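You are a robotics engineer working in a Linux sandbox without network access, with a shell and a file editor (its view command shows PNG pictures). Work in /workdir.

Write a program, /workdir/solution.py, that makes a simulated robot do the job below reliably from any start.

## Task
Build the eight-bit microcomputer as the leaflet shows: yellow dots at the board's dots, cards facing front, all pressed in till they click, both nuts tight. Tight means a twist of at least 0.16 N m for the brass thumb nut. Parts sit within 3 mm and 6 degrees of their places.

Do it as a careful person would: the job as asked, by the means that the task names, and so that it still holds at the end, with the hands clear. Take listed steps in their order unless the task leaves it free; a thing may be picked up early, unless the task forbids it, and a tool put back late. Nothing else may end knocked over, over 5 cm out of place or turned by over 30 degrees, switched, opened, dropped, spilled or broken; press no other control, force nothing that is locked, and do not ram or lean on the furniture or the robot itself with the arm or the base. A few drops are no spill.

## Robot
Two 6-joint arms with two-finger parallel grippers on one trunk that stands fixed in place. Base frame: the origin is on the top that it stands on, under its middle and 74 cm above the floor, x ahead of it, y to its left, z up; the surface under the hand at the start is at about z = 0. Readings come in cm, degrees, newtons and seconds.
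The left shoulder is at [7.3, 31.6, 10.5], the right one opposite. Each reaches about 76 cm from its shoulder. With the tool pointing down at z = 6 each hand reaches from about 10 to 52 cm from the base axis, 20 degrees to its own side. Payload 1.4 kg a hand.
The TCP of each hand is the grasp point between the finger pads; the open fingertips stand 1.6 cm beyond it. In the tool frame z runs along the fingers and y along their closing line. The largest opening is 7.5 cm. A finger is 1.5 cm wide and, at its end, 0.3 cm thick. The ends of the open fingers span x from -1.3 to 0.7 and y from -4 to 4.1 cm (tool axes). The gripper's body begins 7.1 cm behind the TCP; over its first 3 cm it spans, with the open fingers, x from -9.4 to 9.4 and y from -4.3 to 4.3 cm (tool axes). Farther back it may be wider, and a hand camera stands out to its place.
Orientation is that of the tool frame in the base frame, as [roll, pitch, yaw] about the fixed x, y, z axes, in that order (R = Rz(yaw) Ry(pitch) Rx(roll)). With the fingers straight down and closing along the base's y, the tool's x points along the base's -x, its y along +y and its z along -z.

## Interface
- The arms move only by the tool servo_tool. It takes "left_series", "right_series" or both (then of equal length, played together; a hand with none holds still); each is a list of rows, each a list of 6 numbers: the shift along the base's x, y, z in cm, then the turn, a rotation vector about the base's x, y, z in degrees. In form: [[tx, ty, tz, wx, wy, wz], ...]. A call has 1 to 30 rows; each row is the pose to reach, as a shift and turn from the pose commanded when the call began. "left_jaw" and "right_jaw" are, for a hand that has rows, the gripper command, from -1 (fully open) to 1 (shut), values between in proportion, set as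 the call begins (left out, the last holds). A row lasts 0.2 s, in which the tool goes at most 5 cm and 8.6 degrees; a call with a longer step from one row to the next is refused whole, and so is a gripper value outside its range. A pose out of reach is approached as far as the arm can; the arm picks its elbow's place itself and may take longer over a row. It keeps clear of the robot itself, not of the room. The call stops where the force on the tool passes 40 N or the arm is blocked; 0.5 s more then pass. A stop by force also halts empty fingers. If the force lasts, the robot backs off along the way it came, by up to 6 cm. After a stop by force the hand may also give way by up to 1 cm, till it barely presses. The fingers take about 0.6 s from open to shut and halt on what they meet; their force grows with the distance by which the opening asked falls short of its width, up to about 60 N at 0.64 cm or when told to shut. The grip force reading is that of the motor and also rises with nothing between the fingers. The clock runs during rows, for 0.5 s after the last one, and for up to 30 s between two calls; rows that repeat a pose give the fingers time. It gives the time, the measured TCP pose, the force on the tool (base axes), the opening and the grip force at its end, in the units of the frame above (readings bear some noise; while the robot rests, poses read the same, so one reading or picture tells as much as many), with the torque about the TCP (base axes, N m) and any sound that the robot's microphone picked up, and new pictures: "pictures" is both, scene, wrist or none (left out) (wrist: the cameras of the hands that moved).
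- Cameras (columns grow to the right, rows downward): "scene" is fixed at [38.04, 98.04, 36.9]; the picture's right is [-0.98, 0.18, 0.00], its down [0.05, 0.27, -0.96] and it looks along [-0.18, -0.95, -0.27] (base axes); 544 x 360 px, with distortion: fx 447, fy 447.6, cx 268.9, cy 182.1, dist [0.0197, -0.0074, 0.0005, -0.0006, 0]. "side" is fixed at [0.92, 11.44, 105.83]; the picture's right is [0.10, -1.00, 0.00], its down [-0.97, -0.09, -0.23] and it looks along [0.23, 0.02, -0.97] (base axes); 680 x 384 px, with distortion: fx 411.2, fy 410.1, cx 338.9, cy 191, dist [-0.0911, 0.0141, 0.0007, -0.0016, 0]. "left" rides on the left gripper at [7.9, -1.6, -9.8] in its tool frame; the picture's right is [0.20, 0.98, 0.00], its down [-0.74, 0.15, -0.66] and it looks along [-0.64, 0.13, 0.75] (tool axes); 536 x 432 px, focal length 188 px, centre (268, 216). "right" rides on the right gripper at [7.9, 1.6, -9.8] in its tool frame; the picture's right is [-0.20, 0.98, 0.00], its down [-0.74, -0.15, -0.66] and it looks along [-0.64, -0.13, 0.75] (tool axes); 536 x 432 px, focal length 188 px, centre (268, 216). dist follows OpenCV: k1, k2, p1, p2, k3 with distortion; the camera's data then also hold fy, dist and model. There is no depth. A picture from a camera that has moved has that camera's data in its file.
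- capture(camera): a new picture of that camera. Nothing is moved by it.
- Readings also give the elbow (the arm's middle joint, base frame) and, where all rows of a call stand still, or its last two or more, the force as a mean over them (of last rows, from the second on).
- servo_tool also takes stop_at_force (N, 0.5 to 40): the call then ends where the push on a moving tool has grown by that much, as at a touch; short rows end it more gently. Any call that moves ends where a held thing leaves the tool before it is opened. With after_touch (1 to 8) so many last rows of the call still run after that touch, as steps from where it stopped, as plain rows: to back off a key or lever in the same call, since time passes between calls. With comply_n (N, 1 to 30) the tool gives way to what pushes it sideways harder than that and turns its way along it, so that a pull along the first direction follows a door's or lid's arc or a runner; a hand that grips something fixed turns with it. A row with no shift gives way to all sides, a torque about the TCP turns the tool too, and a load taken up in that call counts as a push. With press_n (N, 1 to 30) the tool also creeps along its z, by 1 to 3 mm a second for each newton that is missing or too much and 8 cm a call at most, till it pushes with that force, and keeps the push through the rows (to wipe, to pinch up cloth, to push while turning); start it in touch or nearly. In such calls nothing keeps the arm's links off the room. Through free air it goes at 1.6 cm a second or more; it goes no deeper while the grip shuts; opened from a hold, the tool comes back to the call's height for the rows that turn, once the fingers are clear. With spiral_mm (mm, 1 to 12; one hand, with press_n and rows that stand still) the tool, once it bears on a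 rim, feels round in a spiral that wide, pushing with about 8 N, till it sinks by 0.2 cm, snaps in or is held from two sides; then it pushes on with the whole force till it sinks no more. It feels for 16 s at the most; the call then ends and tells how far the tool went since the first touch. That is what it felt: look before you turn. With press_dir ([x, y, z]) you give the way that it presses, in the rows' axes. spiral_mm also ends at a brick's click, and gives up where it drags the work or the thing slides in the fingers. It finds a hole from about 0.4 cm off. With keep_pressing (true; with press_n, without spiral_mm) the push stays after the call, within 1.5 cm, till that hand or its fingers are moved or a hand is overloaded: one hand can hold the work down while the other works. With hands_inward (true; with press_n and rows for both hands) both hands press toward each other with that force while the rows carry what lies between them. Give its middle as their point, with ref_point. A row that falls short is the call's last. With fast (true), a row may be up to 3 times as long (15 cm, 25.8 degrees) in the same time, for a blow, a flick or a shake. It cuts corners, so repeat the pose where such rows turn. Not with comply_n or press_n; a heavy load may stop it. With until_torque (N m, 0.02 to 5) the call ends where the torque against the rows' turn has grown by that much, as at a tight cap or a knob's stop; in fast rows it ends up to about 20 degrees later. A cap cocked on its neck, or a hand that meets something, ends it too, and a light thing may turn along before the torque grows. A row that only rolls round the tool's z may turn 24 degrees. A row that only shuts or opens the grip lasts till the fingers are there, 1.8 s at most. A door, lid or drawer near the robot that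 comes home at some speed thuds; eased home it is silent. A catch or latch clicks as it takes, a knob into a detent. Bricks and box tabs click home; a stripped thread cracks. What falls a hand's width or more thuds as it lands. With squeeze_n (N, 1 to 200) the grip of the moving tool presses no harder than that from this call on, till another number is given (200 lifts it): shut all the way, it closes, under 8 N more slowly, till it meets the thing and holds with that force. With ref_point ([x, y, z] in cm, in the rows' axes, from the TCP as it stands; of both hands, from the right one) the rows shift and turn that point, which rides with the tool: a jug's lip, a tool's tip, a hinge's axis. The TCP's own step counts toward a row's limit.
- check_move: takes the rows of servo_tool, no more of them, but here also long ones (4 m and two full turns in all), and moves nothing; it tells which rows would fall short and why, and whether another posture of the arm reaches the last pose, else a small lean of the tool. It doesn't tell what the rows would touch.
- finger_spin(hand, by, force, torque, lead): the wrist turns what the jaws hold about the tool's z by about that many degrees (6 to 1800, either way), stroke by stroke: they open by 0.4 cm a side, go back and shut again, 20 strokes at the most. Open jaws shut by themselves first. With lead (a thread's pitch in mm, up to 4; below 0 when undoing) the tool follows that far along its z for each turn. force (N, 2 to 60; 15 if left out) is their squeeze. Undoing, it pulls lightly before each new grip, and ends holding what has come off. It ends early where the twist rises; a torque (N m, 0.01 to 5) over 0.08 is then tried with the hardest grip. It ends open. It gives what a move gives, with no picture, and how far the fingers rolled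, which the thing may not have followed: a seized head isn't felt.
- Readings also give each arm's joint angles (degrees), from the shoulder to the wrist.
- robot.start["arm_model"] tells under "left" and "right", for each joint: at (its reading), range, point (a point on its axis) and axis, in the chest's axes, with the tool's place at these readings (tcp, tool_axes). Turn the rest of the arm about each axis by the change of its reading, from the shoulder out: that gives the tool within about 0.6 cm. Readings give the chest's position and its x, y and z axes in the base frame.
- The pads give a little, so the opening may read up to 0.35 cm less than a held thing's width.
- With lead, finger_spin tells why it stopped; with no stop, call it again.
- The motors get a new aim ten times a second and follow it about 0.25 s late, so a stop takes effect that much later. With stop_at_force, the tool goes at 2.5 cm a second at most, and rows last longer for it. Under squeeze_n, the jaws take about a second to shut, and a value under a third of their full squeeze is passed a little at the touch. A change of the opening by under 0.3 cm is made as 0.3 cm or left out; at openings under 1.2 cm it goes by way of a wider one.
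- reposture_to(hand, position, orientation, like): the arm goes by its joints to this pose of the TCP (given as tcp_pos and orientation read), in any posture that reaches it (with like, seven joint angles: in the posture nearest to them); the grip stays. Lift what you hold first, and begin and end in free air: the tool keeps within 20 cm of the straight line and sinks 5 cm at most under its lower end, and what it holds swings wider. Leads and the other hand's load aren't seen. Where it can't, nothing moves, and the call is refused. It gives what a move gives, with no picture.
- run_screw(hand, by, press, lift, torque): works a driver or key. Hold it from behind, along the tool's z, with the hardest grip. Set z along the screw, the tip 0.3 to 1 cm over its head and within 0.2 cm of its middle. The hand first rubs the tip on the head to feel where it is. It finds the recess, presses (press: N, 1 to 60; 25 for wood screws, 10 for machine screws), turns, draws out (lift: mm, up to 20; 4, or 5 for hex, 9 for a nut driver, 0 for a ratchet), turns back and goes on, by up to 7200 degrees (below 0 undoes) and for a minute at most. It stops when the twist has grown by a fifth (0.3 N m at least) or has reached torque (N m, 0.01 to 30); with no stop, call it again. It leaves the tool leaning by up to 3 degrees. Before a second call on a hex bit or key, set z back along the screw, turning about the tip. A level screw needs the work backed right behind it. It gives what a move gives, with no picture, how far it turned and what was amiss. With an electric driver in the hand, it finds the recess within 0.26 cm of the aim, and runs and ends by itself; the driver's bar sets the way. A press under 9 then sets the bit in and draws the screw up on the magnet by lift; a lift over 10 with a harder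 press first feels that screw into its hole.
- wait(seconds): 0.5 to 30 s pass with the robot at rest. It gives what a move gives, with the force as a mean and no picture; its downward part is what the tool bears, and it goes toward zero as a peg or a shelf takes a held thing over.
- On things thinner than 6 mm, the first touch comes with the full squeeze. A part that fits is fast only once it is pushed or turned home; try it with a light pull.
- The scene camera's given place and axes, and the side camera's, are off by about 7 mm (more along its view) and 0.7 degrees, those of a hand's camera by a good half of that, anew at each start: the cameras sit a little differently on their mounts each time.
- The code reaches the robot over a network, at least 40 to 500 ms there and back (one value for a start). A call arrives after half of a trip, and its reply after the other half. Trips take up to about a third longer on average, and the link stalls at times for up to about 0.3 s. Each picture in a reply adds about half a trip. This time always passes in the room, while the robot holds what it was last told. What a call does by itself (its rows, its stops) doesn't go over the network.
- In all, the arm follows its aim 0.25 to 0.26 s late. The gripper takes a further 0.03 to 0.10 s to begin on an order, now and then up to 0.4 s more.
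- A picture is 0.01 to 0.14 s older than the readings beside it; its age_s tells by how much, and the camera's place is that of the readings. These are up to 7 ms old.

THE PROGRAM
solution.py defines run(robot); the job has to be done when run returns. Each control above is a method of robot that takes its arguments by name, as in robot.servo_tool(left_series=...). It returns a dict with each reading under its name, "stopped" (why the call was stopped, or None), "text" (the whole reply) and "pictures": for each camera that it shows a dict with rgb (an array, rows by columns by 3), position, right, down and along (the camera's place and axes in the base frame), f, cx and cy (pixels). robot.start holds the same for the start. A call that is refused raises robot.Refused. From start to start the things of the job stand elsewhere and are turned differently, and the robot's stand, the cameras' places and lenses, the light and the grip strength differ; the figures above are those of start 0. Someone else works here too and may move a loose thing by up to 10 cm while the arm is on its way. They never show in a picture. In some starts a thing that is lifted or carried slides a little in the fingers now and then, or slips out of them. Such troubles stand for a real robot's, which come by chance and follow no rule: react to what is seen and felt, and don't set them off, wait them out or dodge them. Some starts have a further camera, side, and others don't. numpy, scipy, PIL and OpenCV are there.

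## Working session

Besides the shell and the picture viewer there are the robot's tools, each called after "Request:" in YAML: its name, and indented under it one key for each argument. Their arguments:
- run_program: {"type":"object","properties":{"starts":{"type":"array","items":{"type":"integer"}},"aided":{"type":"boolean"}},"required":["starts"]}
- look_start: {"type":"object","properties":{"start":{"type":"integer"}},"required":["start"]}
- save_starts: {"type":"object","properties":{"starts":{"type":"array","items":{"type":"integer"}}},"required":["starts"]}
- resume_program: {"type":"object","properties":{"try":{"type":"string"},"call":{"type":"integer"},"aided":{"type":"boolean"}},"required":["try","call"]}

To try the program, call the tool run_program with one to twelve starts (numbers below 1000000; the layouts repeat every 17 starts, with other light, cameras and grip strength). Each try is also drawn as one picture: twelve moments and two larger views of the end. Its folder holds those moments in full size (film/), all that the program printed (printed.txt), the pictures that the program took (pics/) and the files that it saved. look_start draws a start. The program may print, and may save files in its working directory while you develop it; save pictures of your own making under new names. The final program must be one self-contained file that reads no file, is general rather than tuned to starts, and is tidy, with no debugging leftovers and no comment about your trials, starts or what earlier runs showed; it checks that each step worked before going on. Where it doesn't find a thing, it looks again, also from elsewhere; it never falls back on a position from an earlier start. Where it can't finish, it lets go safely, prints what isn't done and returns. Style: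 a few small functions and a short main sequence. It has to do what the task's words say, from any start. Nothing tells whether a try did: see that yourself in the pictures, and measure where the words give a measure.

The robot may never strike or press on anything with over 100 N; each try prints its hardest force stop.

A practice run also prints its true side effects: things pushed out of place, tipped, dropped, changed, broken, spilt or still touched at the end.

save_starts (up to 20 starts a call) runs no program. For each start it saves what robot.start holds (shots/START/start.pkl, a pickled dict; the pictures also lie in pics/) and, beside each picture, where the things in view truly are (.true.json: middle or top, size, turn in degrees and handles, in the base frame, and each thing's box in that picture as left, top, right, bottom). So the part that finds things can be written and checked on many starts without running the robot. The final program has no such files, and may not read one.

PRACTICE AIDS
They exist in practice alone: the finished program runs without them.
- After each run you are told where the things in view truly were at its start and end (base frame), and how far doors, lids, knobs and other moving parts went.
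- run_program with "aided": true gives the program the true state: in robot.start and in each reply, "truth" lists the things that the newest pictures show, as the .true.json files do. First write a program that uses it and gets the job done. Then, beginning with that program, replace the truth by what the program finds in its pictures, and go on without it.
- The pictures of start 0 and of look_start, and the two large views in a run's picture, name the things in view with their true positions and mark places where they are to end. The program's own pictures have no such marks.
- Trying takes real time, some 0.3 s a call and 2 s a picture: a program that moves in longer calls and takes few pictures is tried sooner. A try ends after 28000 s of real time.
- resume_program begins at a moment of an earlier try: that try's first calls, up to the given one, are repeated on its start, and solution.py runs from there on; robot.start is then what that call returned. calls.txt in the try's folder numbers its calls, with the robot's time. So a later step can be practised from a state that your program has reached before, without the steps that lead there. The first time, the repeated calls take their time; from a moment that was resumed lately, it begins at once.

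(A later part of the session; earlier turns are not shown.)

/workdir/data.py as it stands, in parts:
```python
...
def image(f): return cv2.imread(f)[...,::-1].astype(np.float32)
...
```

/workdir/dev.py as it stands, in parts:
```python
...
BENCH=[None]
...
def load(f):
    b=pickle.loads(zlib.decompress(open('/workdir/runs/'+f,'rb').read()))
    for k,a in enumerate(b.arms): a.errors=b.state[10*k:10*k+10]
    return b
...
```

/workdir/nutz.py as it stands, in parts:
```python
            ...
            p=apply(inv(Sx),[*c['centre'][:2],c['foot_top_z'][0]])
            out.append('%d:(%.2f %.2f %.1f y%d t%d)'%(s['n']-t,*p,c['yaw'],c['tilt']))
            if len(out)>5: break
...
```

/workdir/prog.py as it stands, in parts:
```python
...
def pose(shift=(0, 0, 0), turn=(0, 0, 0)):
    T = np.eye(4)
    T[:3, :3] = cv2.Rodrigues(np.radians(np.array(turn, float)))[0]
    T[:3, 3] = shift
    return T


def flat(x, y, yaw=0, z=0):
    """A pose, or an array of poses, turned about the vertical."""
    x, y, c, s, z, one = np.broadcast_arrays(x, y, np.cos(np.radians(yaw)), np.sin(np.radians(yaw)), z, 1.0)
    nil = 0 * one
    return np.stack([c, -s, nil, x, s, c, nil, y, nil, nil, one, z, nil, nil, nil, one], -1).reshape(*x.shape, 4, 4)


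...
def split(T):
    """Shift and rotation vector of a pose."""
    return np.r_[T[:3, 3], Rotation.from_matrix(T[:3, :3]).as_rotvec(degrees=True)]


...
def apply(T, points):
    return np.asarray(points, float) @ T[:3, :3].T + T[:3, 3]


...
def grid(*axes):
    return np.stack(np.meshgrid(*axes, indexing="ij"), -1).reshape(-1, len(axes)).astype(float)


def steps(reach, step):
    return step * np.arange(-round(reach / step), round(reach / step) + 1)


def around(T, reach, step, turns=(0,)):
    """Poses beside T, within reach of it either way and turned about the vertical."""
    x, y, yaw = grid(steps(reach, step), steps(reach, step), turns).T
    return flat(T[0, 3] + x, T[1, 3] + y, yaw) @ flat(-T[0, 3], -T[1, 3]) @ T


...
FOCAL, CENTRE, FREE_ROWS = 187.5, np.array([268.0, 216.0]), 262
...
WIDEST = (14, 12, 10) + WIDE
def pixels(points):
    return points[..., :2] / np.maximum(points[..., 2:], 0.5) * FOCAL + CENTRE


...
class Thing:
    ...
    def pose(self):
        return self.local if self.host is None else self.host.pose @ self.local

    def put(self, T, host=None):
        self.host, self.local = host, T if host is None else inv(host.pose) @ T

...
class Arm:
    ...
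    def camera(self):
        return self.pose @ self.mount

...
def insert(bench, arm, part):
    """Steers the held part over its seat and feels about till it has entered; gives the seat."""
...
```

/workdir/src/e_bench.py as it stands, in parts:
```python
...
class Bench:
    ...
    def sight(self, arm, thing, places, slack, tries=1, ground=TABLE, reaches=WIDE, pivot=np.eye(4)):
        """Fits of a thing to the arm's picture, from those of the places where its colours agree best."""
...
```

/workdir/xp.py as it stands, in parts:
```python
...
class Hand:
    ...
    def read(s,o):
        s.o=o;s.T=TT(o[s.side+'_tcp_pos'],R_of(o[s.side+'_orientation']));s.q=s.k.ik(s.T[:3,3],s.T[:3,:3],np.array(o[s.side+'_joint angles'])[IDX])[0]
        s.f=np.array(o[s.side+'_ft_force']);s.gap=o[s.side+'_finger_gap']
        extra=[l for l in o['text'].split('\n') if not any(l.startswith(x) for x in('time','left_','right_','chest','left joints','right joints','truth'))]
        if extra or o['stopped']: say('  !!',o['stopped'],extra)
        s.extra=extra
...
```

```bash
cd /workdir; cat src/b_vision.py | sed -n 1,60p; cat > vw.py <<'E'
import sys,pickle,glob,re,numpy as np
sys.path.insert(0,'/workdir')
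from prog import *
np.set_printoptions(precision=2,suppress=True,linewidth=200)
G=grid(steps(12,2),steps(9,1.8),[1.4])
R=[]
for d in sys.argv[1:]:
    try: D=pickle.load(open(d+'/data.pkl','rb'))
    except Exception as e: continue
    log=open(d+'/log.txt').read()
    F=[(int(k),n) for k,n in re.findall(r'\[(\d+)\] FIT (.*?) real',log)]
    snaps={s['n']:s for s in D['snaps']}
    for f in D['fits']:
        if f['name']!='board' or not F or f['n']<F[0][0]: continue
        name=[n for k,n in F if k<=f['n']][-1]
        P=apply(f['T'],G);uv=pixels(P)
        v=((np.abs(uv-[268,FREE_ROWS/2])<[268,FREE_ROWS/2]).all(1)&(P[:,2]>1)).mean()
        R.append((d[-3:],name,f['n'],v,f['q'],f['w']))
kinds=lambda n:'nut' if 'nut' in n else 'card' if 'card' in n else 'bar' if n=='bar' else 'chip'
for k in('chip','card','bar','nut'):
    A=np.array([r[3:] for r in R if kinds(r[1])==k]);print(k,len(A))
    for a,b in zip([0,.02,.05,.1,.15,.2,.3,.5],[.02,.05,.1,.15,.2,.3,.5,1.01]):
        m=(A[:,0]>=a)&(A[:,0]<b)
        if m.sum(): print('   view %.2f-%.2f n %d q mean %.2f min %.2f  fail %d'%(a,b,m.sum(),A[m,1].mean(),A[m,1].min(),(A[m,1]<.22).sum()), sorted({(r[0],r[1][:5]) for r in R if kinds(r[1])==k and a<=r[3]<b})[:8] if b<.16 else '')
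E
python vw.py runs/033_* runs/030_*
```

```text
# ---------------------------------------------------------------- matching models to pictures

FOCAL, CENTRE, FREE_ROWS = 187.5, np.array([268.0, 216.0]), 262
TABLE, SHADE = (115, 135, 155), 0.7
SILVER = (155, 145, 137)  # mirrors the room, so it may look lighter or darker than what is beside it
NARROW = (3, 2, 2, 1.5, 1, 1)
WIDE = (8, 6, 4, 4, 3) + NARROW
WIDEST = (14, 12, 10) + WIDE


def pixels(points):
    return points[..., :2] / np.maximum(points[..., 2:], 0.5) * FOCAL + CENTRE


def sample(image, uv):
    return cv2.remap(image, uv.astype(np.float32), None, cv2.INTER_LINEAR, borderMode=cv2.BORDER_REPLICATE)


class Model:
    """Convex solids with points along their edges, among other solids that hide them or lie behind."""

    def __init__(self, solids, step, others=()):
        planes, self.first, rows, self.own = [], [], [], len(solids)
        solids = [*solids, *others]
        for k, (low, high, _) in enumerate(solids):
            low2, high2 = np.roll(low, -1, 0), np.roll(high, -1, 0)
            top = unit(np.cross(low[1] - low[0], low[2] - low[1]))
            side = unit(np.cross(low2 - low, high - low))
            self.first.append(len(planes))
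            planes += [np.r_[n, n @ p] for n, p in zip([top, -top, *side], [high[0], low[0], *low])]
            for i in range(len(low) if k < self.own else 0):
                for a, b, *faces in ((high[i], high2[i], top, side[i]), (low[i], low2[i], -top, side[i]),
                                     (low[i], high[i], side[i - 1], side[i])):
                    count = max(1, int(norm(b - a) / step)) if norm(b - a) > 0.06 else 0
                    rows += [np.r_[a + (b - a) * (j + 1) / (count + 1), unit(b - a), faces[0], faces[1], k]
                             for j in range(count)]
        rows = np.array(rows)
        self.points, self.tangents, self.face1, self.face2 = np.split(rows[:, :12], 4, 1)
        self.owner, self.planes = rows[:, 12].astype(int), np.array(planes)
        self.colours = np.array([colour for _, _, colour in solids], float)

    def cast(self, eye, rays):
        """The solid that each ray meets first, and how far along it."""
        slope = rays @ self.planes[:, :3].T
        slope[np.abs(slope) < 1e-9] = 1e-9
        t = (self.planes[:, 3] - self.planes[:, :3] @ eye) / slope
        near = np.maximum.reduceat(np.where(slope < 0, t, -1e9), self.first, 1)
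        far = np.minimum.reduceat(np.where(slope > 0, t, 1e9), self.first, 1)
        near[(near > far) | (near < 0)] = np.inf
        return near.argmin(1), near.min(1)

    def edges(self, T, hidden):
        """The edge points in view, the way outward at each, and the step in colour across it."""
        eye, seen = inv(T)[:3, 3], apply(T, self.points)
        rays, uv = self.points - eye, pixels(seen)
        front1, front2 = (self.face1 * rays).sum(1) < 0, (self.face2 * rays).sum(1) < 0
        fold = front1 & front2 & (self.face1[:, 2] > 0.9)
        i = np.flatnonzero(((front1 != front2) | fold) & (seen[:, 2] > 3) & (np.abs(uv - CENTRE) < CENTRE - 3).all(1)
                           & (sample(hidden, uv[None])[0] == 0))
        out = unit(np.cross(rays[i], self.tangents[i]))
chip 1741
   view 0.20-0.30 n 1 q mean 0.45 min 0.45  fail 0 
   view 0.30-0.50 n 2 q mean 0.49 min 0.46  fail 0 
   view 0.50-1.01 n 1738 q mean 0.48 min 0.19  fail 2 
card 886
   view 0.50-1.01 n 886 q mean 0.40 min 0.23  fail 0 
bar 267
   view 0.50-1.01 n 267 q mean 0.42 min 0.33  fail 0 
nut 1019
   view 0.20-0.30 n 1 q mean 0.41 min 0.41  fail 0 
   view 0.30-0.50 n 93 q mean 0.34 min 0.00  fail 2 
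   view 0.50-1.01 n 925 q mean 0.39 min 0.27  fail 0 
```

```bash
cd /workdir; f=runs/033_start128/log.txt; n=$(grep -n "tighten" $f | head -1 | cut -d: -f1); awk -v n=$n 'NR>=n' $f | cut -c1-170 | head -40; cat >> vw.py <<'E'
for r in R:
    if r[3]<.42 and kinds(r[1])=='nut': print(r[0],r[1],r[2],'%.2f q %.2f w %.2f'%r[3:],end=' | ')
E
python vw.py runs/033_* runs/030_* | tail -1 | cut -c1-2500
```

```text
[1018]  tighten
[1021]    hindrance left [-39.59  39.32  52.74  81.18  74.99 -64.57] 18 every row is in reach
[1022]    hindrance left [-41.59  37.6   55.89  80.04  69.45 -72.28] 18 every row is in reach
[1027]  strokes left 144 tilt 25
[1031]     see board NOT w 0.00 q 0.00 3 [ 0.  0.  0.  0. -0. -0.]
[1031]     see board NOT w 0.00 q 0.00 3 [ 0.  0.  0.  0. -0. -0.]
[1031] SETBACK the board is not where it was
[1031]  recover
[1036]  locate
[1039]     see board  w 0.25 q 0.43 3 [ 0.12 -0.58  0.17 -2.13 -0.87  1.14]
[1039]     see back nut  w 0.48 q 0.67 [0.02 0.02 0.13 0.  ]
[1039]   by_seat True [ 0.02  0.02  0.53 -0.    0.    0.  ]
[1039] FIT back nut real 1782 cpu 162
[1041]  plan back nut left tilt 15 [-38.37  35.67  58.74  71.74  87.96 -11.45] None 3.2s
[1044]     see board  w 0.22 q 0.41 3 [-0.14 -0.08 -0.17  0.32 -0.07  0.07]
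[1044]     see back nut  w 0.41 q 0.47 [-0.02 -0.06 -0.   -0.  ]
[1045]  grip
[1047]     see board  w 0.21 q 0.41  [ 0.23 -0.05  0.2  -0.02 -0.12 -0.41]
[1047]     see back nut  w 0.47 q 0.57 [ 0.01  0.01 -0.01 -0.  ]
[1049]    settle 2 [ 0.1  -0.02  0.13] [ 0.22 -0.01 -0.11] bias [-0.15 -0.22  0.32  0.07  0.15 -0.14]
[1054]    settle 5 [ 0.02 -0.09  0.06] [ 0.1   0.09 -0.21] bias [-0.21  0.06 -0.12  0.34  0.12 -0.21]
[1055]     see board  w 0.19 q 0.38  [-0.16  0.29  0.    0.19  0.13  0.45]
[1055]     see back nut  w 0.47 q 0.58 [-0.03  0.    0.02  0.  ]
[1056]    settle 1 [-0.01  0.03  0.02] [ 0.25  0.29 -0.12] bias [-0.21  0.06 -0.12  0.34  0.12 -0.21]
[1057]     see board  w 0.20 q 0.38  [ 0.03 -0.07 -0.02  0.08 -0.04  0.08]
[1057]     see back nut  w 0.42 q 0.50 [-0.05 -0.07  0.05 -0.  ]
[1059]    grip 2.22 50.3
[1060]  insert
[1061]   !! stopped in row 1 (left hand): the held thing left the tool; the commanded pose is now the measured one ['heard: thud']
[1061] SETBACK the left arm was stopped in row 1 (left hand): the held thing left the tool; the commanded pose is now the measured one
[1061]  recover
[1066]  locate
[1068]     see board  w 0.25 q 0.43 3 [ 0.21 -0.21  0.04 -0.31  0.04 -0.58]
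[1068]     see back nut NOT w 0.00 q 0.00 [0. 0. 0. 0.]
[1068]   by_seat False [-0.05  0.12  1.98  0.25 -0.74  0.24]
[1070]     see board  w 0.19 q 0.42 3 [0.03 0.26 0.03 0.11 0.22 0.16]
[1075]     see board  w 0.20 q 0.41 3 [-0.39  0.27 -0.25  1.03  0.85 -0.36]
[1080]     see board  w 0.25 q 0.41 3 [ 0.43 -0.19  0.23 -0.98 -0.7   0.37]
[1085]     see board  w 0.17 q 0.38 3 [-0.28  0.11 -0.26  1.4   0.3  -0.49]
[1090]     see board  w 0.18 q 0.41 3 [ 0.15 -0.06  0.28 -1.4  -0.33  0.43]
120 back nut 959 0.33 q 0.35 w 0.14 | 120 back nut 975 0.34 q 0.35 w 0.14 | 120 back nut 977 0.34 q 0.36 w 0.14 | 120 back nut 984 0.34 q 0.34 w 0.13 | 120 back nut 987 0.35 q 0.34 w 0.13 | 126 front nut 1169 0.27 q 0.41 w 0.23 | 128 back nut 980 0.41 q 0.42 w 0.20 | 128 back nut 997 0.38 q 0.39 w 0.18 | 128 back nut 1002 0.39 q 0.36 w 0.17 | 128 back nut 1012 0.40 q 0.38 w 0.18 | 128 back nut 1015 0.41 q 0.36 w 0.16 | 128 back nut 1031 0.31 q 0.00 w 0.00 | 128 back nut 1031 0.31 q 0.00 w 0.00 | 132 back nut 994 0.40 q 0.33 w 0.19 | 132 back nut 1013 0.41 q 0.33 w 0.19 | 132 back nut 1058 0.33 q 0.36 w 0.18 | 132 back nut 1061 0.38 q 0.34 w 0.14 | 132 back nut 1071 0.36 q 0.36 w 0.15 | 132 back nut 1083 0.36 q 0.35 w 0.15 | 132 back nut 1096 0.36 q 0.34 w 0.15 | 132 back nut 1106 0.36 q 0.35 w 0.15 | 132 back nut 1118 0.36 q 0.35 w 0.15 | 132 back nut 1128 0.36 q 0.37 w 0.15 | 132 back nut 1140 0.36 q 0.35 w 0.15 | 132 back nut 1151 0.36 q 0.38 w 0.15 | 132 back nut 1161 0.36 q 0.36 w 0.15 | 132 back nut 1171 0.36 q 0.36 w 0.14 | 132 back nut 1184 0.36 q 0.36 w 0.15 | 132 back nut 1194 0.36 q 0.32 w 0.14 | 132 back nut 1204 0.36 q 0.31 w 0.14 | 132 back nut 1216 0.36 q 0.36 w 0.14 | 132 back nut 1228 0.36 q 0.36 w 0.14 | 132 back nut 1238 0.36 q 0.36 w 0.15 | 132 back nut 1248 0.36 q 0.35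 w 0.14 | 132 back nut 1258 0.36 q 0.36 w 0.14 | 132 back nut 1268 0.36 q 0.34 w 0.14 | 103 back nut 917 0.34 q 0.41 w 0.19 | 103 back nut 934 0.32 q 0.39 w 0.15 | 103 back nut 945 0.32 q 0.43 w 0.14 | 103 back nut 949 0.33 q 0.38 w 0.13 | 103 back nut 952 0.34 q 0.37 w 0.13 | 114 back nut 960 0.37 q 0.31 w 0.19 | 114 back nut 962 0.38 q 0.29 w 0.17 | 114 back nut 972 0.38 q 0.29 w 0.17 | 114 back nut 982 0.38 q 0.28 w 0.17 | 114 back nut 992 0.38 q 0.29 w 0.17 | 114 back nut 1002 0.38 q 0.31 w 0.17 | 114 back nut 1012 0.38 q 0.31 w 0.18 | 114 back nut 1022 0.38 q 0.31 w 0.18 | 114 back nut 1032 0.38 q 0.31 w 0.18 | 114 back nut 1042 0.38 q 0.28 w 0.17 | 114 back nut 1052 0.38 q 0.28 w 0.17 | 114 back nut 1062 0.38 q 0.29 w 0.17 | 114 back nut 1072 0.38 q 0.28 w 0.18 | 114 back nut 1082 0.38 q 0.31 w 0.18 | 114 back nut 1092 0.38 q 0.29 w 0.18 | 114 back nut 1102 0.38 q 0.29 w 0.18 | 114 back nut 1112 0.38 q 0.30 w 0.17 | 114 back nut 1123 0.38 q 0.30 w 0.18 | 114 back nut 1134 0.38 q 0.30 w 0.18 | 114 back nut 1145 0.38 q 0.30 w 0.18 | 114 back nut 1156 0.38 q 0.31 w 0.18 | 
```

```bash
cd /workdir; cat show.py | head -40; python show.py 033_start128 z=2 cols=2 1031 1015 && echo ok; sed -n 60,175p src/b_vision.py
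```

```text
# show.py RUN n1 n2 ... : pictures with the fits logged at these calls
from data import *
from dev import draw
import sys
d=glob.glob('/workdir/runs/'+sys.argv[1])[0]
D,S=snaps(d);S={s['n']:s for s in S};last={s['side']:s for s in S.values()}
b=Bench.__new__(Bench);b.board,b.tray,b.parts=make_board(),make_tray(),make_parts();b.rack=Rack([p for p in b.parts if p.kind=='card']);b.stands=[b.board,b.tray,b.rack]
TH={t.name:t for t in b.stands+b.parts}
args=sys.argv[2:];z=1.5;crop=(0,0,536,262);raw=False;cols=2
ims=[]
for a in args:
    if a.startswith('z='): z=float(a[2:]);continue
    if a.startswith('cols='): cols=int(a[5:]);continue
    if a.startswith('crop='): crop=tuple(int(x) for x in a[5:].split(','));continue
    if a=='raw': raw=not raw;continue
    n=int(a);s=S[n];im=(image(s['file'])*last[s['side']]['gain']).clip(0,255)
    arm=arm_of(d,dict(s,mount=last[s['side']]['mount']));hid=arm.hidden()
    out=cv2.resize(np.ascontiguousarray(im.astype(np.uint8)[...,::-1]),None,fx=z,fy=z,interpolation=cv2.INTER_CUBIC)
    for f in D['fits']:
        if f['n']!=n or raw: continue
        t=TH[f['name']];own=list(t.solids)
        for k,L in f['on'].items(): own+=moved(TH[k].solids,L)
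        m=Model(own,t.step);T=f['T'];pts,o,step=m.edges(T,hid)
        if not len(pts): continue
        uv,nn,w=nearest_edges(im,T,pts,o,step,1);r=((uv-pixels(apply(T,pts)))*nn).sum(1);w=w/(1+(r/.45)**2)**2
        for p,k in zip((pixels(apply(T,pts))+.5)*z-.5,w): cv2.circle(out,tuple(int(round(a*16)) for a in p),10,((255,255,0) if f['kind']=='stand' else (0,255,0)) if k>.3 else (0,0,255),-1,cv2.LINE_AA,4)
    out=np.ascontiguousarray(out[int(crop[1]*z):int(crop[3]*z),int(crop[0]*z):int(crop[2]*z)][::-1,::-1])
    cv2.putText(out,str(n),(3,14),0,.5,(0,255,255),1);ims.append(out)
H=max(i.shape[0] for i in ims);W=max(i.shape[1] for i in ims)
ims=[cv2.copyMakeBorder(i,0,H-i.shape[0],0,W-i.shape[1],cv2.BORDER_CONSTANT) for i in ims]
while len(ims)%cols: ims.append(np.zeros_like(ims[0]))
cv2.imwrite('/tmp/m.png',np.vstack([np.hstack(ims[i:i+cols]) for i in range(0,len(ims),cols)]))
ok
        out = unit(np.cross(rays[i], self.tangents[i]))
        out *= np.sign((out * (self.face2[i] + np.where(fold[i, None], -1, 1) * self.face1[i])).sum(1))[:, None]
        pixel = out * seen[i, 2:] / FOCAL
        inner, depth = self.cast(eye, rays[i] - 0.1 * pixel)
        outer, behind = self.cast(eye, rays[i] + 0.7 * pixel)
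        own = self.colours[self.owner[i]] * np.where(front1[i] & (self.face1[i, 2] > 0.9), 1, SHADE)[:, None]
        beyond = np.where(np.isfinite(behind)[:, None], self.colours[outer], TABLE)
        step = own - np.where(fold[i, None], SHADE * own, beyond)
        shiny = (self.colours[self.owner[i]] == SILVER).all(1) | (beyond == SILVER).all(1)
        keep = (inner == self.owner[i]) & np.isfinite(depth) & (behind > 0.97) & ((norm(step, axis=1) > 25) | shiny)
        return self.points[i[keep]], out[keep], (unit(step) * ~shiny[:, None])[keep]


def nearest_edges(image, T, points, out, step, reach):
    """Where the picture shows each edge point, the edge's normal there, and how plain it is."""
    seen = apply(T, points)
    uv = pixels(seen)
    across = unit(np.cross(seen, np.cross(out @ T[:3, :3].T, seen)))
    along = unit(pixels(seen + 0.01 * np.cross(unit(seen), across)) - uv)
    normal = along[:, ::-1] * [1, -1]
    normal *= np.sign((normal * (pixels(seen + 0.01 * across) - uv)).sum(1))[:, None]
    s = np.arange(-2 * reach - 2, 2 * reach + 2.1, 0.5)
    line = uv[:, None] + s[None, :, None] * normal[:, None]
    profile = sum(sample(image, line + k * along[:, None]) for k in (-1, 0, 1)) / 3
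    change = (profile[:, :-2] - profile[:, 2:]) * 140 / (40 + profile.mean((1, 2)))[:, None, None]
    slope = np.where(step.any(1)[:, None], (change * step[:, None]).sum(2), norm(change, axis=2) - 2)
    slope, s = (slope[:, :-2] + 2 * slope[:, 1:-1] + slope[:, 2:]) / 4, s[2:-2]
    peak = (slope[:, 1:-1] >= slope[:, :-2]) & (slope[:, 1:-1] > slope[:, 2:])
    score = peak * np.sqrt(np.clip(slope[:, 1:-1], 0, 60)) * np.exp(-0.5 * (s[1:-1] / reach) ** 2)
    best = score.argmax(1) + 1
    left, middle, right = (slope[np.arange(len(best)), best + k] for k in (-1, 0, 1))
    shift = s[best] + 0.25 * np.clip((left - right) / np.minimum(left - 2 * middle + right, -1e-6), -1, 1)
    return uv + shift[:, None] * normal, normal, np.clip((middle - 4) / 16, 0, 1) * (score.max(1) > 0)


def track(image, hidden, model, start, slack, reaches, pivot=np.eye(4)):
    """The model's pose before the camera, and the share of its edges that fit, both lengthwise and crosswise.

    It may leave start by about slack: shifts and turns in the axes of pivot, a frame on the model.
    """
    T, prior = start, np.diag(1 / np.array(slack, float) ** 2)
    for k, reach in enumerate(reaches):
        if k in (0, len(reaches) // 2, len(reaches) - 1):
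            points, out, step = model.edges(T, hidden)
            if len(points) < 12:
                return start, 0
        uv, normal, plain = nearest_edges(image, T, points, out, step, reach)
        for _ in range(4):
            seen = apply(T, points)
            miss = ((uv - pixels(seen)) * normal).sum(1)
            weight = plain / (1 + (miss / (0.45 * reach)) ** 2) ** 2
            pull = np.c_[normal, -(normal * seen[:, :2]).sum(1) / seen[:, 2]] * FOCAL / seen[:, 2:] @ (T @ pivot)[:3, :3]
            J = np.c_[pull, np.radians(np.cross(apply(inv(pivot), points), pull))]
            change = np.linalg.solve(J.T @ (J * weight[:, None]) + prior,
                                     J.T @ (weight * miss) - prior @ split(inv(start @ pivot) @ T @ pivot))
            T = T @ pivot @ pose(change[:3], change[3:]) @ inv(pivot)
    telling = unit(pull)[:, :2] ** 2 + 0.001
    return T, np.sqrt(np.prod(weight @ telling / telling.sum(0)))


def tones(colours):
    """Red and blue against green, and brightness, as logarithms."""
    return np.log(np.asarray(colours, np.float32) + 12) @ np.float32([[1, 0, 1 / 3], [-1, -1, 1 / 3], [0, 1, 1 / 3]])


def yellow(image):
    """Where a picture is yellow or, as under a glare, plainly yellower than all round."""
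    red, blue, bright = cv2.split(tones(cv2.GaussianBlur(image, (0, 0), 0.6)))
    beside = cv2.morphologyEx(blue, cv2.MORPH_CLOSE, np.ones((15, 15)))
    return np.uint8(((blue < -0.55) | (blue < np.minimum(beside - 0.15, -0.2)) & (bright > 4.9)) & (red > -0.2))


def swatches(solids, grain, ground=None):
    """Points on the solids' tops, grouped by colour, and on the ground around them, grouped by side.

    Gives the points, their tones, their shares in each group and the groups' weights.
    """
    solids = [solid for solid in solids if np.ptp(solid[0][:, :2], axis=0).min() > 1.5 * grain]
    model, half = Model(solids, 99), np.abs(np.vstack([low for low, _, _ in solids])).max(0)[:2]
    middle = solids[0][1][0, 2] / 2
    xy = grid(*(grain * np.arange(-n, n + 1) for n in (half + middle + 3.2 * grain) // grain))
    solid, depth = model.cast(np.array([0, 0, 999]), np.c_[xy, np.full(len(xy), -999)])
    hit, beyond = np.isfinite(depth), np.c_[xy - half, -xy - half]
    points = np.c_[xy, np.where(hit, 999 * (1 - depth), middle)]
    colours = np.where(hit[:, None], model.colours[solid], ground or 0)
    inner = [hit & (colours == colour).all(1) for colour in np.unique(colours[hit], axis=0)]
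    outer = [(beyond[:, k] > middle + grain) & ((beyond > 0).sum(1) == 1) for k in range(4 if ground else 0)]
    groups = [np.random.default_rng(0).permutation(np.flatnonzero(group))[:2 + int(group.sum() ** 0.5)] for group in inner + outer]
    weights = np.array([1 / len(inner)] * len(inner) + [0.2] * len(outer))
    order, sizes = np.concatenate(groups), np.array([len(group) for group in groups])
    return points[order], tones(colours[order]), np.repeat(np.diag(1 / sizes), sizes, 0), weights / weights.sum()


def likeness(image, hidden, sample_set, poses):
    """How well the picture's colours agree with swatches at each of these poses before the camera, up to 1."""
    points, wanted, shares, weights = sample_set
    picture, scores = np.dstack([tones(image), 1 - np.float32(hidden)]), [[]]
    picture[[0, -1], :, 3] = picture[:, [0, -1], 3] = 0
    shiny = norm(wanted - tones(SILVER), axis=1) < 0.001
    spread = np.float32(np.c_[0.06 + 0.3 * np.abs(wanted[:, :2] - [0.07, -0.09]), 0.3 + 0.4 * shiny])
    for T in np.split(np.float32(poses), range(3000, len(poses), 3000)) if len(poses) else []:
        found = sample(picture, pixels(points.astype(np.float32) @ T[:, :3, :3].transpose(0, 2, 1) + T[:, None, :3, 3]))
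        miss, seen = found[..., :3] - wanted, found[..., 3]
        miss[..., 2] -= 0.7 * ((miss[..., 2] * seen).sum(1) / (seen.sum(1) + 1e-3))[:, None]
        agreement = seen / (1 + ((miss / spread) ** 2).sum(2) / 3) ** 2 + 0.2 * (1 - seen)
        scores.append(np.exp(np.log(0.02 + agreement @ shares) @ weights))
    return np.concatenate(scores)


def promising(scores, marks, count, apart):
    """The indices of the best scores, no two of which have their marks within that distance."""
    scores, chosen = scores.copy(), []
    while len(chosen) < count and scores.max(initial=0) > 0:
        chosen.append(scores.argmax())
        scores[norm(marks - marks[chosen[-1]], axis=1) < apart] = 0
    return chosen
```

View /tmp/m.png

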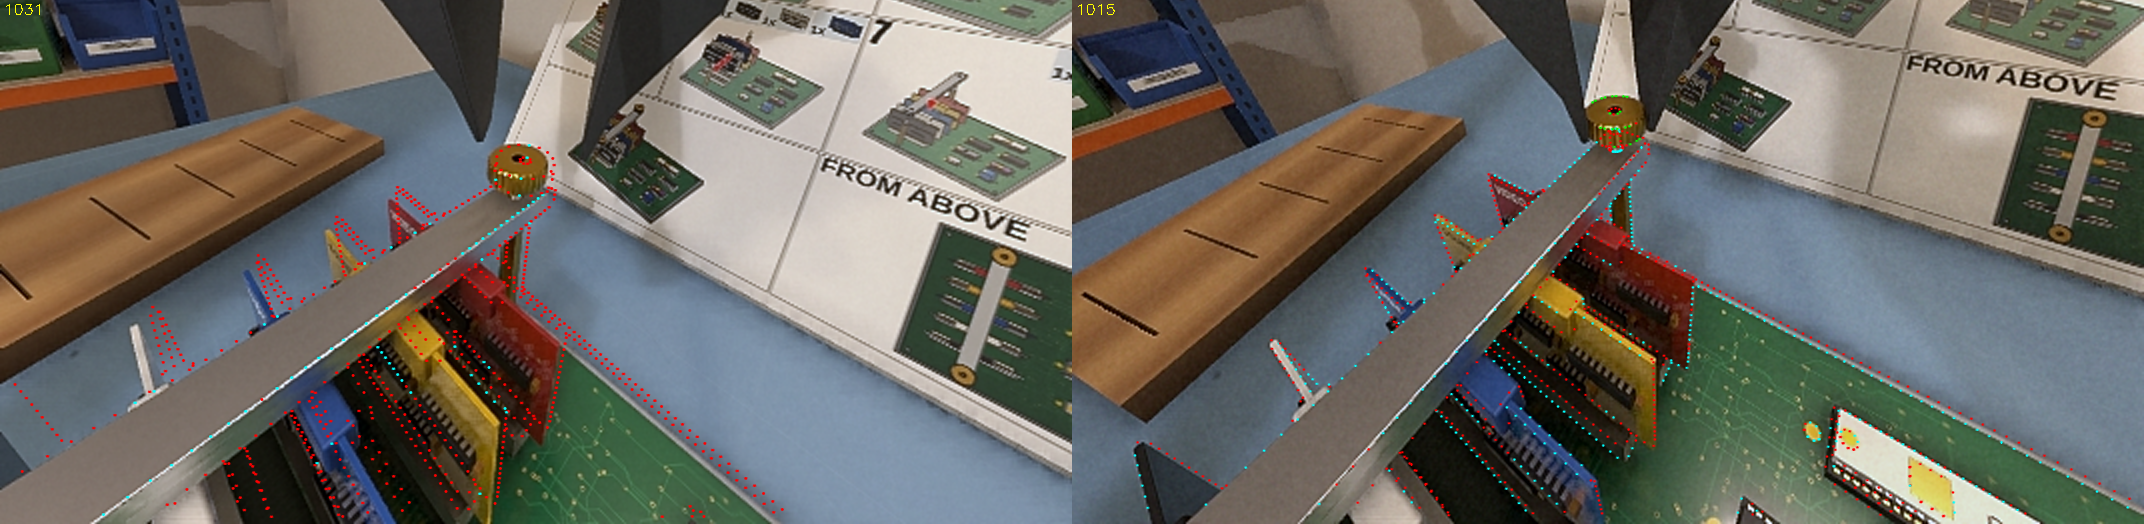

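```bash
cd /workdir; cat data.py; ls runs/033_start128/*.pkl | tail -8; cat > t22.py <<'E'
from data import *
import dev
from dev import load,draw
d='/workdir/runs/033_start128'
D,S=snaps(d);S={s['n']:s for s in S}
st=sorted(glob.glob(d+'/state_*.pkl'),key=lambda f:int(f[:-4].split('_')[-1]))
f0=[f for f in st if int(f[:-4].split('_')[-1])>=1031][0];b=load(f0.split('runs/')[1]);dev.BENCH[0]=b
s=S[1031];arm=b.arms[0];arm.read=s['read'];arm.gap=s['gap'];arm.errors[:]=s['errors'];arm.image=image(s['file'])*arm.gain;arm.n=1031
T=[f['T'] for f in D['fits'] if f['n']==1031][0]
nut=b.parts[13];nut.host,nut.local=b.board,nut.seat
b.board.put(arm.camera@T);stand=b.board
slack, pivot = np.array([0.4, 0.4, 0.3, 0.7, 0.7, 1]) * 4, inv(stand.pose) @ pose(arm.pose[:3, 3])
P=stand.pose
for f in b.sight(arm,stand,stand.pose[None],slack,pivot=pivot): print('own',f[:2],split(inv(P)@f.pose))
for f in b.sight(arm,stand,stand.pose[None],slack,pivot=pivot,reaches=WIDEST): print('own widest',f[:2],split(inv(P)@f.pose))
for far,tries in((3,3),(7.5,8)):
    for f in b.sight(arm,stand,around(stand.pose,far,.6,steps(1.5*far,4)),slack,tries,reaches=WIDEST,pivot=pivot): print(far,'%.2f %.2f'%f[:2],split(inv(P)@f.pose))
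for x,y in grid(steps(.6,.6),steps(.6,.6)):
    for f in b.sight(arm,stand,(flat(x,y)@stand.pose)[None],slack,pivot=pivot): print(x,y,'%.2f %.2f'%f[:2],split(inv(P)@f.pose))
E
python t22.py
```

```text
import pickle,glob,os,numpy as np,cv2
from prog import *
np.set_printoptions(precision=2,suppress=True,linewidth=200)
def image(f): return cv2.imread(f)[...,::-1].astype(np.float32)
def snaps(d):
    D=pickle.load(open(d+'/data.pkl','rb'));S=D['snaps'] or []
    F=sorted((f for f in glob.glob(d+'/pics/*.png') if '/000_' not in f),key=lambda f:int(f.split('/')[-1].split('_')[0]))[-len(S):]
    for s,f in zip(S,F): s['file']=f
    return D,S
def arm_of(run,s):
    a=Arm.__new__(Arm);a.side,a.read,a.gap,a.mount,a.errors,a.held=s['side'],s['read'],s['gap'],s['mount'],s['errors'].copy(),None;a.n=s['n'];a.truth=s['truth']
    a.image=image(s['file']);return a
PARTS={p.name:p for p in make_parts()}
def fits(pattern,name):
    for d in sorted(glob.glob('/workdir/runs/'+pattern)):
        if not os.path.exists(d+'/data.pkl'): continue
        D,S=snaps(d);run=d.split('/')[-1];S={s['n']:s for s in S}
        last={}
        for s in S.values(): last[s['side']]=s['mount']
        for f in D['fits'] or []:
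            if name in f['name'] and f['n'] in S:
                s=dict(S[f['n']],mount=last[f['side']]);a=arm_of(run,s)
                hidden=a.hidden(moved(PARTS[s['held'][0]].solids,s['held'][1]) if s['held'] and f['name']!=s['held'][0] else [])
                yield dict(f,run=run,arm=a,image=a.image,hidden=hidden,held=s['held'])
def ortho(image,T,z,x0,x1,y0,y1,res):
    X,Y=np.meshgrid(np.arange(x0,x1,1/res),np.arange(y1,y0,-1/res));P=apply(T,np.stack([X,Y,0*X+z],-1));uv=pixels(P).astype(np.float32)
    return cv2.remap(image,uv,None,cv2.INTER_CUBIC),uv,P
runs/033_start128/state_619.pkl
runs/033_start128/state_682.pkl
runs/033_start128/state_733.pkl
runs/033_start128/state_785.pkl
runs/033_start128/state_81.pkl
runs/033_start128/state_838.pkl
runs/033_start128/state_885.pkl
runs/033_start128/state_951.pkl
own (np.float64(0.096933610701358), np.float64(0.18390121264981302)) [-0.07 -0.13 -0.27 -0.72 -0.53  0.2 ]
own widest (np.float64(0.12440346095812681), np.float64(0.3326380510949614)) [ 0.27 -0.49  0.08 -1.25 -1.71  0.71]
3 0.09 0.12 [-2.44 -0.47  0.09 -3.57 -0.08  2.59]
3 0.07 0.06 [-2.55 -1.01  0.34  2.78  0.19  2.02]
3 0.07 0.08 [-2.9  -0.02 -0.61 -3.8  -2.11  0.69]
7.5 0.09 0.12 [-2.44 -0.47  0.09 -3.57 -0.08  2.59]
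7.5 0.07 0.06 [-2.82 -0.3  -0.81  0.09  2.79  4.64]
7.5 0.06 0.07 [-2.91 -1.28  0.71  0.31 13.48 11.25]
7.5 0.07 0.06 [-2.55 -1.01  0.34  2.78  0.19  2.02]
7.5 0.07 0.08 [-2.9  -0.02 -0.61 -3.8  -2.11  0.69]
7.5 0.09 0.11 [-2.63 -0.6   0.   -0.92  1.68  0.44]
7.5 0.09 0.10 [-2.58 -0.68 -0.1   1.2  -0.55 -1.49]
7.5 0.07 0.06 [ -4.58   1.34   0.01  -1.15  -0.8  -13.33]
-0.6 -0.6 0.12 0.33 [ 0.27 -0.49  0.08 -1.25 -1.7   0.71]
-0.6 0.0 0.12 0.33 [ 0.27 -0.49  0.08 -1.25 -1.7   0.71]
-0.6 0.6 0.09 0.13 [-0.17 -0.66  0.42 -1.36 -2.66 -0.31]
0.0 -0.6 0.11 0.21 [-0.15  0.16 -0.6   2.95  1.49  0.99]
0.0 0.0 0.10 0.18 [-0.07 -0.13 -0.27 -0.72 -0.53  0.2 ]
0.0 0.6 0.08 0.10 [-0.63 -0.22 -0.09  0.08 -0.43 -2.29]
0.6 -0.6 0.08 0.09 [ 0.37  0.27  0.43 -0.36  5.27  0.08]
0.6 0.0 0.08 0.13 [-0.41  0.6  -0.68 -0.48 -0.62  0.12]
0.6 0.6 0.08 0.11 [-0.66  0.69 -0.3  -2.02 -2.39  0.57]
```

```bash
cd /workdir; sed -n 120,230p src/f_survey.py; cat edit.py; grep -h "by_seat" -B1 runs/03*/log.txt runs/029*/log.txt | grep -v "^--" | cut -c1-110 | head -60
```

```text
def find(bench, thing, views=()):
    """Finds a stand or the bar: where it last was, else by these views, else by new ones along the table."""
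    if thing.local is None or not confirm(bench, thing, thing.pose):
        for x in (None, 15, 29, 43):
            if x:
                views = [look_toward(bench, np.array([x, y, 0])) for y in range(48, -49, -16)]
            if any(confirm(bench, thing, guess) for guess in guesses(bench, thing, views)):
                return
        raise Setback("the %s is not to be seen" % thing.name)


def read_rack(bench, views):
    """Finds out which way the cards face and where each of them stands."""
    rack, evidence = bench.rack, 0
    for aside in (0, 20, -20, 35, -35):
        views = [view for view in views if in_view(view, rack.pose[None])[0]] + [look_toward(bench, rack.pose[:3, 3], 15, aside)]
        if not aside:
            line_up(bench, views[-1], rack.pose)
        for view in views:
            if bench.see_stand(view, rack, 3):
                evidence += sum(facing(view, card) for card in rack.cards)
        if abs(evidence) > 0.4:
            break
        views = []
    if evidence < 0:
        rack.put(rack.pose @ flat(0, 0, 180))
        for card in rack.cards:
            card.local = pose(-2 * card.local[:3, 3] * [1, 1, 0]) @ card.local


def yellow_patches(view):
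    """The rays to a picture's yellow patches, among which are the chips' dots and the nuts."""
    _, _, sizes, centres = cv2.connectedComponentsWithStats(yellow(view.image) & (1 - view.hidden()))
    uv = centres[1:][sizes[1:, cv2.CC_STAT_AREA] > 3]
    return np.c_[(uv - CENTRE) / FOCAL, np.ones(len(uv))]


def beneath(bench, view, ray, height):
    """What bears a thing whose top, at that height, lies on a ray; and the frame on it under that point."""
    for host, level in ((bench.tray, TRAY_FLOOR), (bench.board, SOCKET_TOP - 0.2), (None, 0)):
        frame = host.pose if host else pose()
        camera = inv(frame) @ view.camera
        eye, way = camera[:3, 3], camera[:3, :3] @ ray
        point = eye + way * (level + height - eye[2]) / min(way[2], -0.01)
        if host is None or (np.abs(point) < host.highs[0])[:2].all():
            return host, frame @ flat(*point[:2], 0, level)


def candidates(bench, view, parts, middle):
    """For each yellow patch about the middle that no known thing explains: its host, and each part's best fit there."""
    known = [part for part in bench.parts if part.local is not None and part not in parts]
    for ray in yellow_patches(view):
        host, T = beneath(bench, view, ray, 1)
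        if norm(T[:2, 3] - middle[:2]) < 13 and all(other.distance(apply(T, [[0, 0, 1]]))[0] > 0.7 for other in known):
            fits = []
            for part in parts:
                foot = beneath(bench, view, ray, part.mark[2])[1]
                turned = around(foot, 0.8, 0.2, np.arange(0, 1 if part.kind == "nut" else 360, 9))
                places = np.vstack([turned @ flat(*-top.mean(0)[:2]) for _, top, _ in part.solids[1:]])
                fits.append(best(bench.sight(view, part, places, part.slack(0.003 if host is bench.tray else 0.3),
                                             12 if part.width < 2.1 else 3, host.colour if host else TABLE, NARROW)))
            yield host, T, fits


def find_loose(bench, parts, points):
    """Looks at these points till each of the chips and nuts is plainly seen at a patch of its own."""
    spots, worths, places = [], np.zeros((len(parts), 200)), {}
    for count, point in enumerate(points):
        view = look_toward(bench, point, 12)
        for stand in (bench.board, bench.tray):
            if stand.distance([point])[0] < 8:
                bench.see_stand(view, stand, 3)
        for host, T, fits in candidates(bench, view, parts, point):
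            spots.append(T[:2, 3])
            column = np.argmax(norm(spots - T[:2, 3], axis=1) < 2.5)
            for row, fit in enumerate(fits):
                if fit.worth > worths[row, column]:
                    worths[row, column], places[row, column] = fit.worth, (host, inv(host.pose) @ fit.pose if host else fit.pose)
        chosen = list(zip(*linear_sum_assignment(-worths)))
        if min(worths[key] for key in chosen) > (0.27 - 0.02 * count if count < len(points) - 1 else 0.13):
            for part, key in zip(parts, chosen):
                part.host, part.local = places[key]
            return
    raise Setback("the %s is not to be seen" % parts[min(chosen, key=lambda key: worths[key])[0]].name)


def survey(bench):
    views = []
    for arm in bench.arms:
        arm.resync()
        arm.travel(bench.rise(arm, arm.read, 15.5))
    for arm in bench.arms:
        own = look_around(bench, arm)
        arm.calibrate(own)
        views += own
    for thing in bench.stands + [part for part in bench.parts if part.kind == "bar"]:
        find(bench, thing, views)
    for view in views:
        for stand in bench.stands:
            if in_view(view, stand.pose[None], 38)[0]:
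                bench.see_stand(view, stand, 3)
    read_rack(bench, views)
    bench.rack.home = bench.rack.pose
    find_loose(bench, [part for part in bench.parts if part.kind in ("chip", "nut")], apply(bench.tray.pose, OVER_TRAY))


def sub(f,a,b,n=1):
    f='/workdir/src/'+f;s=open(f).read();assert a in s,(f,a);open(f,'w').write(s.replace(a,b,n))
def between(f,a,b,new):
    f='/workdir/src/'+f;s=open(f).read();i=s.index(a);j=s.index(b,i) if b else len(s);open(f,'w').write(s[:i]+new+s[j:])
[764]  locate
[764]   by_seat False [ 8.65 14.28 -1.86  1.47  0.94 60.92]
[1146]  locate
[1146]   by_seat False [  4.05 -10.6   -1.13   0.32   0.21  98.03]
[1200]  locate
[1200]   by_seat False [ -4.82 -21.39  -8.08  -1.17   0.59  77.2 ]
[1361]     see front nut NOT w 0.03 q 0.14 [ 0.  0. -0. -0.]
[1361]   by_seat False [ 0.  0.  0. -0.  0. -0.]
[1388]     see front nut NOT w 0.03 q 0.15 [ 0. -0. -0.  0.]
[1388]   by_seat False [-0.  0.  0.  0. -0.  0.]
[1415]     see front nut NOT w 0.02 q 0.15 [0. 0. 0. 0.]
[1415]   by_seat False [ 0. -0.  0.  0. -0.  0.]
[1440]     see front nut NOT w 0.03 q 0.14 [-0.  0.  0.  0.]
[1440]   by_seat False [-0.  0.  0. -0.  0.  0.]
[1465]     see front nut NOT w 0.03 q 0.13 [ 0. -0.  0.  0.]
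[1465]   by_seat False [ 0.  0.  0. -0.  0.  0.]
[1490]     see front nut NOT w 0.00 q 0.00 [0. 0. 0. 0.]
[1490]   by_seat False [ 0.  0.  0.  0. -0.  0.]
[1515]     see front nut NOT w 0.03 q 0.18 [ 0. -0.  0. -0.]
[1515]   by_seat False [ 0.  0. -0. -0. -0. -0.]
[1539]     see front nut NOT w 0.02 q 0.17 [ 0. -0.  0. -0.]
[1539]   by_seat False [ 0.  0.  0.  0. -0. -0.]
[1563]     see front nut NOT w 0.03 q 0.17 [ 0.  0.  0. -0.]
[1563]   by_seat False [ 0. -0.  0.  0. -0. -0.]
[1039]     see back nut  w 0.48 q 0.67 [0.02 0.02 0.13 0.  ]
[1039]   by_seat True [ 0.02  0.02  0.53 -0.    0.    0.  ]
[1068]     see back nut NOT w 0.00 q 0.00 [0. 0. 0. 0.]
[1068]   by_seat False [-0.05  0.12  1.98  0.25 -0.74  0.24]
[1121]     see back nut NOT w 0.00 q 0.00 [0. 0. 0. 0.]
[1121]   by_seat False [-1.38  3.6  -7.93 -0.11  0.14  0.21]
[1163]     see back nut NOT w 0.00 q 0.00 [-0.  0.  0. -0.]
[1163]   by_seat False [-0.02  2.02 -7.46  0.16 -0.04  0.27]
[1208]     see back nut NOT w 0.00 q 0.00 [-0. -0.  0.  0.]
[1208]   by_seat False [-0.97  2.12 -7.37 -0.02  0.15  0.22]
[1253]     see back nut NOT w 0.00 q 0.00 [-0.  0. -0.  0.]
[1253]   by_seat False [ 0.03  2.03 -7.46  0.1   0.25  0.23]
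[1306]  locate
[1306]   by_seat False [-3.77  3.76 -7.96 -0.   -0.   -0.  ]
[1336]     see back nut NOT w 0.00 q 0.00 [ 0.  0.  0. -0.]
[1336]   by_seat False [-1.88  2.61 -8.89  0.54 -0.31 88.83]
[1379]     see back nut NOT w 0.00 q 0.00 [ 0.  0. -0. -0.]
[1379]   by_seat False [-0.64  2.01 -7.39  0.09 -0.01 -0.11]
[803]  locate
[803]   by_seat False [-24.92 -15.73  -7.66   2.59   1.22  82.  ]
[835]  locate
[835]   by_seat False [-24.78 -15.37  -7.86   2.6    0.73  81.28]
[936]  locate
[936]   by_seat False [-24.78 -15.36  -8.23   0.75  -0.56  81.27]
[1033]  locate
[1033]   by_seat False [-24.78 -15.36  -8.23   0.75  -0.56  81.27]
[1136]  locate
[1136]   by_seat False [-24.78 -15.36  -8.23   0.75  -0.56  81.27]
[1241]  locate
[1241]   by_seat False [-24.78 -15.36  -8.23   0.75  -0.56  81.27]
[1346]  locate
[1346]   by_seat False [-24.78 -15.36  -8.23   0.75  -0.56  81.27]
[1445]  locate
[1445]   by_seat False [-24.78 -15.36  -8.23   0.75  -0.56  81.27]
[1542]  locate
[1542]   by_seat False [-24.78 -15.36  -8.23   0.75  -0.56  81.27]
```

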